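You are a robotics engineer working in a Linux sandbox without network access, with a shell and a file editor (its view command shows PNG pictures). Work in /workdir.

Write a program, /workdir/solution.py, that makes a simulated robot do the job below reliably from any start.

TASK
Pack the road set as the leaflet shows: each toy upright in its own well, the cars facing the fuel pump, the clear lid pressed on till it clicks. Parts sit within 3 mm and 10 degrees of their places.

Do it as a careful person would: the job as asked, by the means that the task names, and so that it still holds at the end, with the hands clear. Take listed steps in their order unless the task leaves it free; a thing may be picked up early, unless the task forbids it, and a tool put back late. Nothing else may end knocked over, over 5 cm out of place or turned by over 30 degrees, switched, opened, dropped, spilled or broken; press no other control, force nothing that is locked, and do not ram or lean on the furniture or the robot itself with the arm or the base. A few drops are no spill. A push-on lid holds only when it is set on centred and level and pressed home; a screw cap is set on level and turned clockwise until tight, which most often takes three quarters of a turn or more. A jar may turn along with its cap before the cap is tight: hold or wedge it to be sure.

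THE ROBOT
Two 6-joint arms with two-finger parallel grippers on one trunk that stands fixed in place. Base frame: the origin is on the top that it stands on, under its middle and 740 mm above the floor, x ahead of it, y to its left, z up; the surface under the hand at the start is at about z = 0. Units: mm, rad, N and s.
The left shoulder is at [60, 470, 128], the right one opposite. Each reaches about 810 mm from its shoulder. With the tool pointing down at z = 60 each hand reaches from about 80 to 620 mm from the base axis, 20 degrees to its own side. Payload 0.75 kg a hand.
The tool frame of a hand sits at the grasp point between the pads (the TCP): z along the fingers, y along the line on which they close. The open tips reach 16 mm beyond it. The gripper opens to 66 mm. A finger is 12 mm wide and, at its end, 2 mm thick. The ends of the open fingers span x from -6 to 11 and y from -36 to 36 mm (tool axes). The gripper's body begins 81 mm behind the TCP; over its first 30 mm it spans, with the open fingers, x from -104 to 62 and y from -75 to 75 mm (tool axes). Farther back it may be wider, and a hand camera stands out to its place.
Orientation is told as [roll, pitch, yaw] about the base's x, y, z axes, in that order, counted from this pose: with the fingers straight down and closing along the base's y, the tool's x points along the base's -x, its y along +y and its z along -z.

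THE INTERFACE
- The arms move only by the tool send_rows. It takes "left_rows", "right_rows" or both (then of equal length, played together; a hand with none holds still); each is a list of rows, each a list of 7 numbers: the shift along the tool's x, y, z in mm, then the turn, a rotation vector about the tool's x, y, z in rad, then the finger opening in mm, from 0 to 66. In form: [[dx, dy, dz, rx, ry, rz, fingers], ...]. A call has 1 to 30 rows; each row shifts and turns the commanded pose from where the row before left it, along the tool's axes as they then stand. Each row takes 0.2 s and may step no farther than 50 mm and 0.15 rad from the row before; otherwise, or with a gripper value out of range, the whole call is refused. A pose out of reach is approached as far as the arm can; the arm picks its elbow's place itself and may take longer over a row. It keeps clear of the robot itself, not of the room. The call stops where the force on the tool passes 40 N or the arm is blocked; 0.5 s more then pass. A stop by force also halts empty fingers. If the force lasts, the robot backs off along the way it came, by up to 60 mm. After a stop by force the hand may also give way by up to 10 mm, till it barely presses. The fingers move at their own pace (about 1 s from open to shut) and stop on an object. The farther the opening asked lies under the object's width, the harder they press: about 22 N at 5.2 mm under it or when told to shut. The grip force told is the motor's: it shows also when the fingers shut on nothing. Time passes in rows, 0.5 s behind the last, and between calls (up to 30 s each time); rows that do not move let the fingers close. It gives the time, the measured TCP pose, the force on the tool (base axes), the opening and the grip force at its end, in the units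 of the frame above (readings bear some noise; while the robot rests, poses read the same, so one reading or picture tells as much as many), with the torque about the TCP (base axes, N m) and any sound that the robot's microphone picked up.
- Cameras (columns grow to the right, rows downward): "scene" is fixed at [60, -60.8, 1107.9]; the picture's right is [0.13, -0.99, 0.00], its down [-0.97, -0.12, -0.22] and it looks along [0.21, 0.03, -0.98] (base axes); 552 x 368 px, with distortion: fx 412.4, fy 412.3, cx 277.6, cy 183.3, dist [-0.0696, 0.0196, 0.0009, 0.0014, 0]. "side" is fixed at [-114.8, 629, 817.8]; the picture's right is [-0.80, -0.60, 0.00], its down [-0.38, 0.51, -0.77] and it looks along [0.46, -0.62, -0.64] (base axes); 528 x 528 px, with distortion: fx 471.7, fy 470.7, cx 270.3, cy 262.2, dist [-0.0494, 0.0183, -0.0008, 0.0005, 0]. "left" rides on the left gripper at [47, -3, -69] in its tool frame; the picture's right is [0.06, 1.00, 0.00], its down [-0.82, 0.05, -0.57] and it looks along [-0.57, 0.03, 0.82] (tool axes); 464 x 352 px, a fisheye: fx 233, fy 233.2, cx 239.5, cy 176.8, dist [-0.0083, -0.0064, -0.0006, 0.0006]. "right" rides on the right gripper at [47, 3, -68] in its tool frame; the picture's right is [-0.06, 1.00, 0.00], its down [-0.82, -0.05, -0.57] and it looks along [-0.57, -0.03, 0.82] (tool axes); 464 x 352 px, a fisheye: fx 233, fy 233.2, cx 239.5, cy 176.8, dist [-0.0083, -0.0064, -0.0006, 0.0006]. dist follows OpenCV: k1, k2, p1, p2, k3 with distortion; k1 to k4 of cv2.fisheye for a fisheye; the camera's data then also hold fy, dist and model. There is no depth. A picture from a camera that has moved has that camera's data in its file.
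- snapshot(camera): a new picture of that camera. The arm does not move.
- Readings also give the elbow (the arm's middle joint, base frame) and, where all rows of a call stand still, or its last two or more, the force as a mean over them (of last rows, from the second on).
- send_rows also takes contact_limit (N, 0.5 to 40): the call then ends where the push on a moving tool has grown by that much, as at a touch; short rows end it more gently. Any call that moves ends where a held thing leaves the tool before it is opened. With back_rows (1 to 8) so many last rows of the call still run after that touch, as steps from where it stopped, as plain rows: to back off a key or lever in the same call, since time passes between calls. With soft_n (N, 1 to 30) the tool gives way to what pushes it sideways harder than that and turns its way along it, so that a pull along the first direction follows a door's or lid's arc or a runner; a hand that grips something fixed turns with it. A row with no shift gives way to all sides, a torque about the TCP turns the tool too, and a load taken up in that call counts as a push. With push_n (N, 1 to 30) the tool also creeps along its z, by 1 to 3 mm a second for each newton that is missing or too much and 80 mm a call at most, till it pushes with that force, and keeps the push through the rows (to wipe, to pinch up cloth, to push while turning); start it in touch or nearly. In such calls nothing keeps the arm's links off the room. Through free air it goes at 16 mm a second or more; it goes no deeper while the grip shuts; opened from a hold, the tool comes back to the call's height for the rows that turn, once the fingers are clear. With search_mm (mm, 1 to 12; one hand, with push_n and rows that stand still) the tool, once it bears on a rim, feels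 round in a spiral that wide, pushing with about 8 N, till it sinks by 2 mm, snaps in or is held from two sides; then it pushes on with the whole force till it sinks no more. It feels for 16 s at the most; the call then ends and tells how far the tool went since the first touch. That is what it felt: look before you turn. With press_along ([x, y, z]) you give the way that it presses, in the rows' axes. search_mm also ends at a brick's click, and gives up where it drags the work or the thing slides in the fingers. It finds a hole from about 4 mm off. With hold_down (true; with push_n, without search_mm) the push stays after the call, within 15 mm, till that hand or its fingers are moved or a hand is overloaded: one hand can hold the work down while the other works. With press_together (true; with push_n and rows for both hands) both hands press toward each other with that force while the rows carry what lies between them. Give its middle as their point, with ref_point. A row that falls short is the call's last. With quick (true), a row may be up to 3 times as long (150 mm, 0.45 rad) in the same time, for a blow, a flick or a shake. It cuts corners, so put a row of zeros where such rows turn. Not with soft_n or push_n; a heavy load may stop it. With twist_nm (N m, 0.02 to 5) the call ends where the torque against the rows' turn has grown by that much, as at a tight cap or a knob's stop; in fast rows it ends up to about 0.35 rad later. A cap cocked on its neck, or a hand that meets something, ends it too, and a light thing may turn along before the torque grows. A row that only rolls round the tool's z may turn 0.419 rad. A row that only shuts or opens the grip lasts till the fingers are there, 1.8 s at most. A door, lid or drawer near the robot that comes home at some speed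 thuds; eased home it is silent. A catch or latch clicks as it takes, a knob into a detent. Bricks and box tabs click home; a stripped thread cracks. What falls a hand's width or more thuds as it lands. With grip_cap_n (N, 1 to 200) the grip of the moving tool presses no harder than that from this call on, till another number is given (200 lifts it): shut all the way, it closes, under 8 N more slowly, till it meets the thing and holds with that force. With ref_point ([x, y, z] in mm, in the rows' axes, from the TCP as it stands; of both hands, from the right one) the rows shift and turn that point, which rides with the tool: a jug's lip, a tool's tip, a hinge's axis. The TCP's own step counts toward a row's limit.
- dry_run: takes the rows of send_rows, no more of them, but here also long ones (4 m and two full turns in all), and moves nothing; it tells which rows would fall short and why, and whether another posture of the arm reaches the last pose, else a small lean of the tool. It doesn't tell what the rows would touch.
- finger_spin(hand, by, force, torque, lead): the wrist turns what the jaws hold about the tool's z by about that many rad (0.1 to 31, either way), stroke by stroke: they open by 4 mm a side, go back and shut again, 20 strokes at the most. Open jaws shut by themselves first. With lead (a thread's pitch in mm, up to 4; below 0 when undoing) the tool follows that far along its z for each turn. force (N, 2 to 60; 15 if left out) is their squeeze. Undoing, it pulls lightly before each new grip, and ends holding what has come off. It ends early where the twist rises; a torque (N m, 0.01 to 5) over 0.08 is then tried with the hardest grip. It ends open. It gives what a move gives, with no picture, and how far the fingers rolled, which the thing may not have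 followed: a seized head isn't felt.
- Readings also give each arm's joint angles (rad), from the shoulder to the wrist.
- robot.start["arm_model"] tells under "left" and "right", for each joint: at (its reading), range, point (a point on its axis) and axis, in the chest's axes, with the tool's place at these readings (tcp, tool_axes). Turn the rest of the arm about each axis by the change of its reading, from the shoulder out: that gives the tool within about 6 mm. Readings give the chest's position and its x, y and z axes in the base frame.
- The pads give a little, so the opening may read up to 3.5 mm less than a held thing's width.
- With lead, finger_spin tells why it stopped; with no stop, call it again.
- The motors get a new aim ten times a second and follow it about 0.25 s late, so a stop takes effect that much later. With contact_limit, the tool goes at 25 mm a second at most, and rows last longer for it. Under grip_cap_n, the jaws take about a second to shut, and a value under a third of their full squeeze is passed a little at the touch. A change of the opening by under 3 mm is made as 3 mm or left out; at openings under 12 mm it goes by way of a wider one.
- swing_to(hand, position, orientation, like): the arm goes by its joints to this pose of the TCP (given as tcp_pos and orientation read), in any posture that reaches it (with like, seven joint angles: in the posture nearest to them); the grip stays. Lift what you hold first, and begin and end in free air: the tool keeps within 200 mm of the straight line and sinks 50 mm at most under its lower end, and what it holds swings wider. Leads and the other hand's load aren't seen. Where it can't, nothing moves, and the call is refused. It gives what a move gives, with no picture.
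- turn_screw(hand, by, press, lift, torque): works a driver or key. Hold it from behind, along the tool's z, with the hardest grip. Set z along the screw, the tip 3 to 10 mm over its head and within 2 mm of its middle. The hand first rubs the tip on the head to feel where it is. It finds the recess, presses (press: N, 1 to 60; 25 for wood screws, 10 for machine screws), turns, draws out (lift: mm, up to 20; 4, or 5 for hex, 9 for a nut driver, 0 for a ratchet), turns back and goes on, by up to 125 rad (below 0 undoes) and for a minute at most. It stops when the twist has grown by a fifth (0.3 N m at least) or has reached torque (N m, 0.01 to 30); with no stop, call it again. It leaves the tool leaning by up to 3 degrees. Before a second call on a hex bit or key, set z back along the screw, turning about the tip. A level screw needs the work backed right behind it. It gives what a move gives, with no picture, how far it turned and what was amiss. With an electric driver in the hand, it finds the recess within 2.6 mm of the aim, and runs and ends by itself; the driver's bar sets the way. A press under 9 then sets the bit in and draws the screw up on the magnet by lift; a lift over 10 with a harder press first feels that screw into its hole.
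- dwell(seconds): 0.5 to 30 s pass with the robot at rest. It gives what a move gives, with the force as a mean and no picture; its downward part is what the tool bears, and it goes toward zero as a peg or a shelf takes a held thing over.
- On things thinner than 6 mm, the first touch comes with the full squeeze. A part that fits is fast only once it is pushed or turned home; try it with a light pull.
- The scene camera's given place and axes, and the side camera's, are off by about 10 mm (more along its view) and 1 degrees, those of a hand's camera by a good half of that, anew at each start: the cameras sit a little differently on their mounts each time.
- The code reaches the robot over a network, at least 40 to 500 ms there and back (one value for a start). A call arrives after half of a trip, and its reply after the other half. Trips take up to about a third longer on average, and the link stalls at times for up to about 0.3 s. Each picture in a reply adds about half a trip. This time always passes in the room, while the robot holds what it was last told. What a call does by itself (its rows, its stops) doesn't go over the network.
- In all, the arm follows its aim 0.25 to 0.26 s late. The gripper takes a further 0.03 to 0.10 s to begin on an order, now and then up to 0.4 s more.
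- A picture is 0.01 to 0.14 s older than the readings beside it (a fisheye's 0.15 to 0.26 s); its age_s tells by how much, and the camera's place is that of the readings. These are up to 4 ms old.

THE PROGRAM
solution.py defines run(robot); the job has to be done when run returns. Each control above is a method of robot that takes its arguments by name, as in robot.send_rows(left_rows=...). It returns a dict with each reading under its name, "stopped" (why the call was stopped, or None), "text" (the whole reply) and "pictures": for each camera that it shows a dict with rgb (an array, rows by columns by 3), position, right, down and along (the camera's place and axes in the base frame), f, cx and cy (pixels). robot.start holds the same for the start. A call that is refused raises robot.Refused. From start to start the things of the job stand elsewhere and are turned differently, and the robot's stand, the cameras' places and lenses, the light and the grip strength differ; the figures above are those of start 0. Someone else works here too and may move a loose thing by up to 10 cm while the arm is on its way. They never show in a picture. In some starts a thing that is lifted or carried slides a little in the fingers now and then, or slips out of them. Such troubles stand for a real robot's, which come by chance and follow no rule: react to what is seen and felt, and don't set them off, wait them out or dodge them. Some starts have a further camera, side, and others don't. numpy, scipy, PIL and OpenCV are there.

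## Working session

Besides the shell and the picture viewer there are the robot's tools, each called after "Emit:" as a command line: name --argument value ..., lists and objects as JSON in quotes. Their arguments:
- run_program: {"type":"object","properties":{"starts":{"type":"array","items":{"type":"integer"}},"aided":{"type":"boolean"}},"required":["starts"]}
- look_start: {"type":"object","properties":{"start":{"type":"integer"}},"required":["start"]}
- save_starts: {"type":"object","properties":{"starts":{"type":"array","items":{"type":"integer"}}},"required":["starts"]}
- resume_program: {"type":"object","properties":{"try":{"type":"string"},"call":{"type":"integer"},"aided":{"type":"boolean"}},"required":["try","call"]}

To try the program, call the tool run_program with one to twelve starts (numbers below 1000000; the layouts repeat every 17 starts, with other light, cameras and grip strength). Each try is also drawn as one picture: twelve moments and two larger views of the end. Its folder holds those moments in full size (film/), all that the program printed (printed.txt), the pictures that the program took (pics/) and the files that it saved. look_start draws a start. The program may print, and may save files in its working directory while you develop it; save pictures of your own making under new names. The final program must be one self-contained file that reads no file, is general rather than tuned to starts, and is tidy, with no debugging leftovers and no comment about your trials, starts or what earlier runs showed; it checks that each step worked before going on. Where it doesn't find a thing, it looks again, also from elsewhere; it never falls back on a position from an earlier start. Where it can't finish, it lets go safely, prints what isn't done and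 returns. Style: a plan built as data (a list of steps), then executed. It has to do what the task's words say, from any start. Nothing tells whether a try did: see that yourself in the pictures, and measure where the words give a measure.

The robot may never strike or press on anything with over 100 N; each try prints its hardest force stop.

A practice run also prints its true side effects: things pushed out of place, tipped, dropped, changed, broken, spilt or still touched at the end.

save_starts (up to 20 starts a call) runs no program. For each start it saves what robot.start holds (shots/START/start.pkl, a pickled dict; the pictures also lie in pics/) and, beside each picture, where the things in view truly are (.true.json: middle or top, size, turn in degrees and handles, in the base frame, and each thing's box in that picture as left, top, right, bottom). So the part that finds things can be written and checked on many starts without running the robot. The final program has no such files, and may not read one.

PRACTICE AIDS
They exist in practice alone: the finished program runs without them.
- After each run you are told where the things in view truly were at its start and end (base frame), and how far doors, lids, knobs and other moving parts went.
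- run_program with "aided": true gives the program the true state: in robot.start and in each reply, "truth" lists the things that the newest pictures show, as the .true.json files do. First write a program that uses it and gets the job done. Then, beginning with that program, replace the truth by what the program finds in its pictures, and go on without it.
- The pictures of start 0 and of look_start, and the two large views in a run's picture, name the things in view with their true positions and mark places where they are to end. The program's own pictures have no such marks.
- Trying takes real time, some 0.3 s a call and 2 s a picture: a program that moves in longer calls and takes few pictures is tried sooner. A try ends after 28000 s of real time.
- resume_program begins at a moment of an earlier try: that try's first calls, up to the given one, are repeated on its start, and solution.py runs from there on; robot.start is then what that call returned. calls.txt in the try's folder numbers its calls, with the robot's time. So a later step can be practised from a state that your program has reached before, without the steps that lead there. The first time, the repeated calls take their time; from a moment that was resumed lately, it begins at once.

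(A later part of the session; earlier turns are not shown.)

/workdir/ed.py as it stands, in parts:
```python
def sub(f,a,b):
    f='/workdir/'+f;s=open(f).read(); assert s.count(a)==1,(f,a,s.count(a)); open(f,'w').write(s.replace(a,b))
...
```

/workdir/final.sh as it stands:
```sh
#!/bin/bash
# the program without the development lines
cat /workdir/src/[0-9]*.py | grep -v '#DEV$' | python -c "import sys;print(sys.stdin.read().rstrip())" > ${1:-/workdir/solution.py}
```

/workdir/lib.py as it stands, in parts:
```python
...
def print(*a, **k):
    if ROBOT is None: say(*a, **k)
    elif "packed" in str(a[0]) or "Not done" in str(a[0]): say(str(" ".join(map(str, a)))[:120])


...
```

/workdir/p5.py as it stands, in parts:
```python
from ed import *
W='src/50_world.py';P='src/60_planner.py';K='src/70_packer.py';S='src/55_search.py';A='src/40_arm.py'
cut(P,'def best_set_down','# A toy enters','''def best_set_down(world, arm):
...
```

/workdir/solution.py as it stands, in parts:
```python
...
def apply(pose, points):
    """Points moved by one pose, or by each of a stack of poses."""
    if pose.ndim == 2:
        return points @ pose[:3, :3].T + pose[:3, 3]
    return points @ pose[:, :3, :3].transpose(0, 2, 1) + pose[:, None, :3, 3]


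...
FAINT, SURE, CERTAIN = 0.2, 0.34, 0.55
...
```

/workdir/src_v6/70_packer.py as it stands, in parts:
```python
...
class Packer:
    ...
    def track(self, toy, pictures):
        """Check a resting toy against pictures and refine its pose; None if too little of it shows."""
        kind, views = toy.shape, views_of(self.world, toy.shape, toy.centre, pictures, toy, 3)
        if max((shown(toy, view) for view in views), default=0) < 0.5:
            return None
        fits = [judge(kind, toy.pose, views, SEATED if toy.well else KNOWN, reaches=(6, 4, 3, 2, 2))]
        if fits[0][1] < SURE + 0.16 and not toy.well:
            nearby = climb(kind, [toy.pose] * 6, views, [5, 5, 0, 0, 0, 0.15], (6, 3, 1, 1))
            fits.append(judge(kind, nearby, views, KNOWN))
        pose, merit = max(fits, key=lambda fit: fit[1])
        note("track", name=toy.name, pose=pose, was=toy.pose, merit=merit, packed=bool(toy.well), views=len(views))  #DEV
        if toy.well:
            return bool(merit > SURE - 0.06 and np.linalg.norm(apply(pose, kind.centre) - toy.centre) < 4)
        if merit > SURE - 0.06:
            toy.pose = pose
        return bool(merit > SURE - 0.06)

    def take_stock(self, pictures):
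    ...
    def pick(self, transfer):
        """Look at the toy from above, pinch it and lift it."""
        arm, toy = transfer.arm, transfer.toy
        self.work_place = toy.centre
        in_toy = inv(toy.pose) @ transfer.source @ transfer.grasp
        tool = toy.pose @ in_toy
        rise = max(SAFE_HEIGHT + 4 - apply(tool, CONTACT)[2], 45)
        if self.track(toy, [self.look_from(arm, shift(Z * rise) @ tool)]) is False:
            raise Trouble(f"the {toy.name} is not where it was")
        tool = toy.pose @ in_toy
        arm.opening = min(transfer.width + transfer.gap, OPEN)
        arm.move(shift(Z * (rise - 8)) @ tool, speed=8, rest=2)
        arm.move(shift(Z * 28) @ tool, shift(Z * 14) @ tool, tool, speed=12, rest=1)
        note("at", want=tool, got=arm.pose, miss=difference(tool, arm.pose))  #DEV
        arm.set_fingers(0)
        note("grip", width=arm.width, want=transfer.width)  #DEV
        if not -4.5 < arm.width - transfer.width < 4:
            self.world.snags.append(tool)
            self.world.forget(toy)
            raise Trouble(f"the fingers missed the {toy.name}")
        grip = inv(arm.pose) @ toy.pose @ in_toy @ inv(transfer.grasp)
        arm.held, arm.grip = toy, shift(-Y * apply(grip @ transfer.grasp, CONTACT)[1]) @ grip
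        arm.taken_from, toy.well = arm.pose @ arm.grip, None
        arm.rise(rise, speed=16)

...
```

```bash
cd /workdir && export OMP_NUM_THREADS=1 && python mg.py '020*' '018*' '015*' | cut -c1-200 && python gr.py '020*' '018*' '015*' | cut -c1-200
```

```text
('arrow sign', np.False_, True) 2 [-0.12 -0.12 -0.12 -0.11 -0.1 ]
('arrow sign', True, False) 40 [0.47 0.53 0.65 0.75 0.83]
('arrow sign', True, True) 120 [0.54 0.61 0.67 0.76 0.89]
('barrier', np.False_, True) 1 [0.11 0.11 0.11 0.11 0.11]
('barrier', True, False) 69 [0.62 0.67 0.73 0.81 0.95]
('barrier', True, True) 159 [0.63 0.67 0.76 0.84 0.94]
('blue car', True, False) 34 [0.65 0.65 0.68 0.74 0.88]
('blue car', True, True) 71 [0.7  0.72 0.77 0.83 0.94]
('cone', False, True) 3 [0.   0.   0.01 0.06 0.08]
('cone', True, False) 153 [0.34 0.41 0.51 0.66 0.78]
('cone', True, True) 479 [0.13 0.51 0.56 0.63 0.78]
('drum', False, False) 2 [0.74 0.75 0.76 0.84 0.94]
('drum', True, False) 71 [0.43 0.52 0.59 0.7  1.  ]
('drum', True, True) 179 [0.41 0.46 0.51 0.62 0.76]
('fuel pump', np.False_, True) 1 [0.2 0.2 0.2 0.2 0.2]
('fuel pump', True, False) 35 [0.48 0.51 0.54 0.75 0.94]
('fuel pump', True, True) 64 [0.53 0.54 0.59 0.66 0.79]
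('green car', True, False) 34 [0.63 0.65 0.68 0.82 0.9 ]
('green car', True, True) 70 [0.6  0.64 0.76 0.82 0.9 ]
('red car', True, False) 30 [0.57 0.57 0.64 0.71 0.89]
('red car', True, True) 64 [0.54 0.65 0.7  0.8  0.89]
('stop sign', np.False_, True) 1 [-0.11 -0.11 -0.11 -0.11 -0.11]
('stop sign', True, False) 36 [0.54 0.56 0.59 0.72 0.84]
('stop sign', True, True) 124 [0.51 0.61 0.66 0.74 0.86]
('traffic light', False, False) 1 [0.13 0.13 0.13 0.13 0.13]
('traffic light', np.False_, True) 1 [-0.04 -0.04 -0.04 -0.04 -0.04]
('traffic light', True, False) 34 [0.24 0.29 0.34 0.51 0.94]
('traffic light', True, True) 96 [0.32 0.36 0.42 0.52 0.74]
('018_start10', 303, 'cone', True, np.float64(0.27), np.float64(1.2), 2, [453.0, 81.0, 35.0], 0, array([454.,  75.,  36.]))
('018_start12', 556, 'drum', False, np.float64(0.94), np.float64(1.5), 1, [339.0, 59.0, 32.0], 179, array([340.,  59.,  33.]))
('018_start14', 290, 'cone', True, np.float64(0.13), np.float64(0.0), 2, [407.0, -90.0, 35.0], 0, array([408., -96.,  36.]))
('018_start5', 430, 'drum', False, np.float64(0.74), np.float64(0.7), 1, [351.0, -25.0, 33.0], 176, array([353., -28.,  33.]))
('020_start1009', 271, 'cone', True, np.float64(0.22), np.float64(0.9), 2, [407.0, 85.0, 35.0], 0, array([412.,  84.,  36.]))
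('020_start120', 271, 'traffic light', True, np.float64(0.24), np.float64(0.8), 1, [353.0, 20.0, 43.0], 0, array([348.,  19.,  43.]))
[0.55 0.67 0.71 0.75 0.78 0.9 ]
('barrier', np.int64(8)) 63 [-1.3  -1.28 -1.1  -1.   -0.8 ]
('barrier', np.int64(52)) 12 [-1.3  -1.2  -1.05 -1.   -0.8 ]
('car', np.float64(21.2)) 119 [-21.2  -0.4   3.6   3.8   4. ]
('car', np.float64(58.0)) 20 [-3.3  -0.8  -0.6  -0.49  0.  ]
('cone', np.float64(14.6)) 149 [-2.8 -1.9 -1.3 -0.6  0. ]
('drum', np.float64(25.6)) 75 [-1.4 -1.3 -1.1 -1.  -0.2]
('lid', 13.7) 50 [-0.4 -0.4 -0.2 -0.1  3.3]
('light', np.int64(15)) 41 [-1.3 -1.2 -1.1 -1.  -0.8]
('pump', np.float64(13.8)) 26 [-13.8  -1.9  -1.   -0.8  -0.5]
('pump', np.float64(20.0)) 22 [-1.3 -1.2 -1.1 -1.  -0.9]
('sign', np.float64(6.0)) 4 [-1.6  -1.54 -1.3   6.57  9.9 ]
('sign', np.float64(6.7)) 74 [-2.   -1.9  -1.85 -1.7  -1.5 ]
('sign', np.float64(25.0)) 14 [-1.6  -1.5  -1.5  -1.26 -1.  ]
015_start10 291 blue car 24.8 21.2 [ 1.3 -0.9  0.7] 1.0
015_start11 278 red car 24.6 21.2 [0.3 1.4 0.6] 1.0
015_start11 314 green car 24.8 21.2 [-1.1  0.9  1. ] 1.0
015_start11 479 fuel pump 0.0 13.8 [ 26.2 -11.8 -16.2] 1.0
015_start11 494 fuel pump 10.3 13.8 [19.4 -4.1  1.4] 1.0
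015_start13 318 green car 25.0 21.2 [ 1.7 -0.2  1.1] 1.0
015_start13 369 green car 25.0 21.2 [-0.4 -0.1  1.9] 1.0
015_start13 406 red car 22.6 21.2 [-2.7 -3.7 -0.5] 1.0
015_start14 301 green car 24.8 21.2 [ 0.1 -0.3  0.1] 1.0
015_start16 366 blue car 24.9 21.2 [-0.9  0.5  2.6] 1.0
015_start16 384 green car 24.9 21.2 [-3.2  2.1  0.5] 1.0
015_start4 260 red car 24.8 21.2 [ 0.3  0.9 -0.6] 1.0
015_start4 277 blue car 24.8 21.2 [-0.4  2.8 -0.2] 1.0
015_start4 295 green car 24.9 21.2 [0.3 2.3 0.3] 1.0
015_start4 341 green car 24.9 21.2 [-4.2  2.3  0.4] 1.0
015_start6 268 red car 24.8 21.2 [-1.3  3.2  2.2] 1.0
015_start6 283 red car 24.8 21.2 [ 1.8 -3.7  0.6] 1.0
015_start6 301 blue car 24.8 21.2 [-2.8  0.8  0.5] 1.0
015_start6 319 green car 24.8 21.2 [0.3 2.3 1.2] 1.0
015_start7 312 red car 24.6 21.2 [-1.5 -0.2  0.1] 1.0
015_start7 329 blue car 24.6 21.2 [ 0.4 -0.6  0.6] 1.0
015_start7 347 green car 24.8 21.2 [-1.1  0.8  1.5] 1.0
015_start9 260 red car 24.6 21.2 [ 0.1 -1.8  0.9] 1.0
015_start9 319 green car 25.0 21.2 [ 1.2 -2.1  0.6] 1.0
018_start1 224 arrow sign 15.9 6.0 [ 0.2  0.7 -0.2] -0.51
018_start1 473 red car 24.6 21.2 [-0.2  0.9 -0.5] 0.94
018_start1 492 red car 24.9 21.2 [-0.5  0.4 -0. ] 1.0
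018_start1 513 blue car 24.9 21.2 [ 0.3 -0.1  0.8] 1.0
018_start1 533 green car 24.9 21.2 [0.7 0.4 0.9] 1.0
018_start10 473 red car 24.8 21.2 [3.2 1.  0.9] 1.0
018_start10 492 blue car 24.8 21.2 [-0.1 -0.6  0.1] 1.0
018_start10 513 green car 24.8 21.2 [ 0.3 -0.1  0.7] 1.0
018_start10 567 green car 24.8 21.2 [0.8 0.9 0.2] 1.0
018_start12 582 red car 24.8 21.2 [-0.1 -0.   0.3] 1.0
018_start12 668 green car 24.8 21.2 [0.2 0.8 0.8] 1.0
018_start13 469 green car 25.0 21.2 [1.7 0.8 0.3] 1.0
018_start13 544 green car 24.9 21.2 [ 2.   1.3 -0. ] 1.0
018_start13 566 blue car 24.9 21.2 [ 0.6 -0.5 -0.7] 1.0
018_start13 609 blue car 25.0 21.2 [1.1 1.4 0.1] 1.0
018_start13 631 red car 25.0 21.2 [ 0.5 -1.1  0.1] 1.0
018_start14 402 red car 24.8 21.2 [-0.7  1.4  0.4] 1.0
018_start14 427 red car 24.8 21.2 [-0.2 -0.6  1. ] 0.92
018_start14 448 blue car 24.8 21.2 [-0.5 -0.2  0.4] 1.0
018_start14 506 blue car 24.8 21.2 [ 2.2 -2.6  1.2] 1.0
018_start14 527 green car 24.8 21.2 [0.3 1.8 1.1] 1.0
018_start14 551 green car 24.8 21.2 [ 0.2 -0.4  1.4] 1.0
018_start15 435 blue car 24.7 21.2 [-0.6 -0.1  0.6] 1.0
018_start3 546 red car 24.8 21.2 [ 0.3 -0.7  1. ] 1.0
018_start3 575 red car 0.0 21.2 [-0.5 -0.2  0.7] 0.85
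018_start3 631 red car 24.8 21.2 [-0.2  0.9  0.6] 1.0
018_start3 650 blue car 24.8 21.2 [-0.8 -0.  -0.1] 1.0
018_start3 671 green car 24.8 21.2 [1.7 0.8 0.9] 1.0
018_start3 764 lid 17.0 13.7 [ 0.1 -0.7 -0.1] 0.95
018_start5 436 red car 24.8 21.2 [-0.1 -0.1 -0.1] 1.0
018_start5 455 blue car 24.8 21.2 [-0.9  0.2  0. ] 1.0
018_start5 481 blue car 24.8 21.2 [ 1.7 -0.1  0.8] 1.0
018_start5 502 green car 24.8 21.2 [-0.4  0.   0.4] 1.0
018_start8 570 green car 25.1 21.2 [2.5 1.3 0.9] 1.0
018_start8 589 blue car 24.9 21.2 [0.1 0.8 0.4] 1.0
018_start8 777 blue car 25.1 21.2 [ 1.4  0.1 -0. ] -0.88
018_start8 827 blue car 25.1 21.2 [ 0.5 -0.2  0.8] 1.0
018_start9 460 red car 24.6 21.2 [ 0.3 -0.7  1. ] 1.0
018_start9 523 blue car 25.0 21.2 [-1.   0.6  0.2] 1.0
018_start9 545 blue car 25.0 21.2 [-0.7 -0.5  0.7] 1.0
018_start9 607 green car 25.0 21.2 [ 0.5 -1.2  0.9] 1.0
020_start1001 371 blue car 24.7 21.2 [ 0.4 -1.3  0.2] 1.0
020_start1009 378 red car 25.0 21.2 [ 1.6 -0.5  0.2] 1.0
020_start1009 399 blue car 24.7 21.2 [0.8 1.6 0.5] 1.0
020_start1017 313 red car 24.7 21.2 [ 0.6 -0.6 -0.1] 1.0
020_start1017 353 green car 24.8 21.2 [ 0.9 -0.5  1. ] 1.0
020_start1025 316 red car 24.9 21.2 [-0.2  0.3 -0.6] 1.0
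020_start1025 334 blue car 24.9 21.2 [-0.6 -0.8  1.1] 1.0
020_start1025 352 blue car 24.9 21.2 [1.5 0.5 0.5] 1.0
020_start1025 371 green car 24.9 21.2 [ 0.3 -0.1  0.2] 1.0
020_start120 350 red car 24.9 21.2 [-0.9 -0.5  0.9] 0.94
020_start120 369 red car 24.9 21.2 [-0.7  1.5 -0.2] 1.0
020_start120 390 blue car 25.2 21.2 [ 2.3 -0.5  1.2] 1.0
020_start120 433 green car 24.9 21.2 [0.2 0.2 1. ] 1.0
020_start174 328 red car 24.8 21.2 [-0.7 -0.2 -0.8] 1.0
020_start174 347 blue car 24.8 21.2 [-0.7  1.1 -0.1] 1.0
020_start174 368 green car 24.8 21.2 [-0.6  3.4  1.7] 1.0
020_start264 407 red car 24.7 21.2 [ 0.5 -0.4  0.3] 1.0
020_start264 428 blue car 24.7 21.2 [ 1.3 -2.5  0.4] 1.0
020_start264 465 green car 24.7 21.2 [0.3 0.2 0.1] 1.0
020_start318 363 red car 24.7 21.2 [-0.2 -1.3  0.2] 1.0
020_start318 404 green car 24.3 21.2 [-0.2  0.2  0.1] 1.0
020_start336 434 blue car 24.7 21.2 [-0.2  1.3 -0.4] 1.0
020_start336 454 red car 24.8 21.2 [ 0.3 -0.7 -0. ] 1.0
020_start354 312 red car 25.0 21.2 [-0.4 -0.1  0.8] 1.0
020_start354 352 green car 25.0 21.2 [ 0.8  0.9 -1.1] 1.0
020_start372 354 blue car 24.8 21.2 [-0.3 -0.4  0.1] 1.0
020_start372 390 green car 24.8 21.2 [ 0.2 -0.3 -0.1] 1.0
020_start390 349 red car 24.9 21.2 [ 1.1 -0.8  1.5] 1.0
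020_start390 370 blue car 24.9 21.2 [ 0.7 -0.1  1.1] 1.0
020_start390 391 green car 24.9 21.2 [1.6 0.3 0.6] 1.0
('barrier', False, True) 1 [0.27] 0.27
('barrier', True, False) 78 [0.63 0.68 0.68 0.7  0.72 0.75] 0.93
('barrier', True, True) 50 [0.62 0.7  0.77 0.77 0.78 0.79] 0.84
('car', False, False) 3 [-0.16  0.04  0.48] 0.04
('car', False, True) 7 [-0.01  0.27  0.31  0.37  0.37  0.39] 0.31
('car', True, False) 146 [0.36 0.41 0.43 0.44 0.45 0.47] 0.67
('car', True, True) 76 [0.45 0.47 0.51 0.51 0.53 0.53] 0.68
('cone', False, False) 1 [-0.29] -0.29
('cone', False, True) 1 [-0.28] -0.28
('cone', True, False) 154 [0.51 0.51 0.54 0.56 0.56 0.57] 0.73
('cone', True, True) 10 [0.63 0.66 0.73 0.74 0.75 0.75] 0.75
('drum', False, False) 2 [-0.33 -0.23] -0.28
('drum', False, True) 3 [-0.31 -0.29  0.01] -0.29
('drum', True, False) 81 [-0.31  0.42  0.45  0.46  0.47  0.47] 0.64
('drum', True, True) 22 [0.47 0.51 0.54 0.56 0.58 0.59] 0.61
('light', True, False) 43 [0.23 0.29 0.35 0.37 0.38 0.42] 0.67
('light', True, True) 6 [0.63 0.7  0.71 0.72 0.73 0.74] 0.71
('pump', True, False) 51 [0.41 0.48 0.51 0.53 0.6  0.6 ] 0.78
('pump', True, True) 18 [0.61 0.63 0.65 0.67 0.67 0.7 ] 0.71
('sign', True, False) 95 [0.34 0.39 0.42 0.42 0.45 0.47] 0.62
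('sign', True, True) 4 [0.66 0.66 0.73 0.75] 0.7
```

```bash
cd /workdir && export OMP_NUM_THREADS=1 && python - <<'EOF'
from ed import *
sub('src/70_packer.py','if not -4.5 < arm.width - transfer.width < 4:','if not -4.5 < arm.width - transfer.width < 5.5:')
sub('src/70_packer.py','''        if toy.well:
            return bool(merit > SURE - 0.06 and np.linalg.norm(apply(pose, kind.centre) - toy.centre) < 4)
        if merit > SURE - 0.06:
            toy.pose = pose
        return bool(merit > SURE - 0.06)
''','''        there = bool(merit > (FAINT if len(views) == 1 else SURE - 0.06))
        if toy.well:
            return there and bool(np.linalg.norm(apply(pose, kind.centre) - toy.centre) < 4)
        if there:
            toy.pose = pose
        return there
''')
EOF
./final.sh && python lint.py solution.py 120; python -c "import solution" && diff final_019.py solution.py; grep -n -i "note(\|#DEV\|open(\|pickle\|truth\|\.save\|imwrite\|start 0\|trial" solution.py | head -20
cp -r src src_v7; cp solution.py final_021.py
python -c "
for s in [403,421,439,457,475,493,511,529,547,565,583,601,619,637,655,673,691]: print(s,s%17,end='; ')"
```

```text
undefined []
never given __init__ spacing
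never given __init__ mark
2282 lines; long: 0 []
1424,1425c1424,1429
<         pose = climb(looks, [shift(place)] * 6, views, [20, 20, 0, 0, 0, 0]) if looks is POT else shift(place)
<         pose, support = refine(looks, pose, views, ON_TABLE, (8, 6, 4, 3, 2))
---
>         seeds = [shift(place)]
>         if looks is POT:
>             rough = climb(looks, seeds * 6, views, [20, 20, 0, 0, 0, 0])
>             seeds = [shift(X * depth) @ rough for depth in (0, -14, -28, 14)]
>         fits = [refine(looks, seed, views, ON_TABLE, (8, 6, 4, 3, 2)) for seed in seeds]
>         pose, support = max(fits, key=lambda found: found[1])
1919a1924
>         there = bool(merit > (FAINT if len(views) == 1 else SURE - 0.06))
1921,1922c1926,1927
<             return bool(merit > SURE - 0.06 and np.linalg.norm(apply(pose, kind.centre) - toy.centre) < 4)
<         if merit > SURE - 0.06:
---
>             return there and bool(np.linalg.norm(apply(pose, kind.centre) - toy.centre) < 4)
>         if there:
1924c1929
<         return bool(merit > SURE - 0.06)
---
>         return there
1989c1994
<         if not -4.5 < arm.width - transfer.width < 4:
---
>         if not -4.5 < arm.width - transfer.width < 5.5:
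268:    def residuals(trial):
269:        return np.concatenate([m.misses(trial) for m in matches] + ([prior(trial)] if prior else []))
301:        pose = align(pose, [found], reach / 5, lambda trial: difference(tool_in_camera, trial)[3:] * 60)
630:    def prior(trial):
631:        return difference(expected, trial) * [0.6, 0.6, 0.5, 300, 300, 90]
879:        trials = np.array([shift(inward * way) @ pose for way in range(0, 130, 10)])
880:        return trials[np.minimum(self.room(self.inverse(trials)), margin).argmax()]
1256:        trials = frames(turns, apply(poses, shape.centre[None]) + steps[..., :3] - turns @ shape.centre)
1257:        scores = shape.score(trials.reshape(-1, 4, 4), views)[0]
1259:            scores -= 600 * len(views) * world.buried(shape, trials.reshape(-1, 4, 4))
1261:        poses = trials[np.arange(len(poses)), scores.argmax(1)][np.argsort(-scores.max(1))]
1273:    def prior(trial):
1274:        return difference(axes, trial @ inv(expected) @ axes) * firmness
403 12; 421 13; 439 14; 457 15; 475 16; 493 0; 511 1; 529 2; 547 3; 565 4; 583 5; 601 6; 619 7; 637 8; 655 9; 673 10; 691 11; 
```

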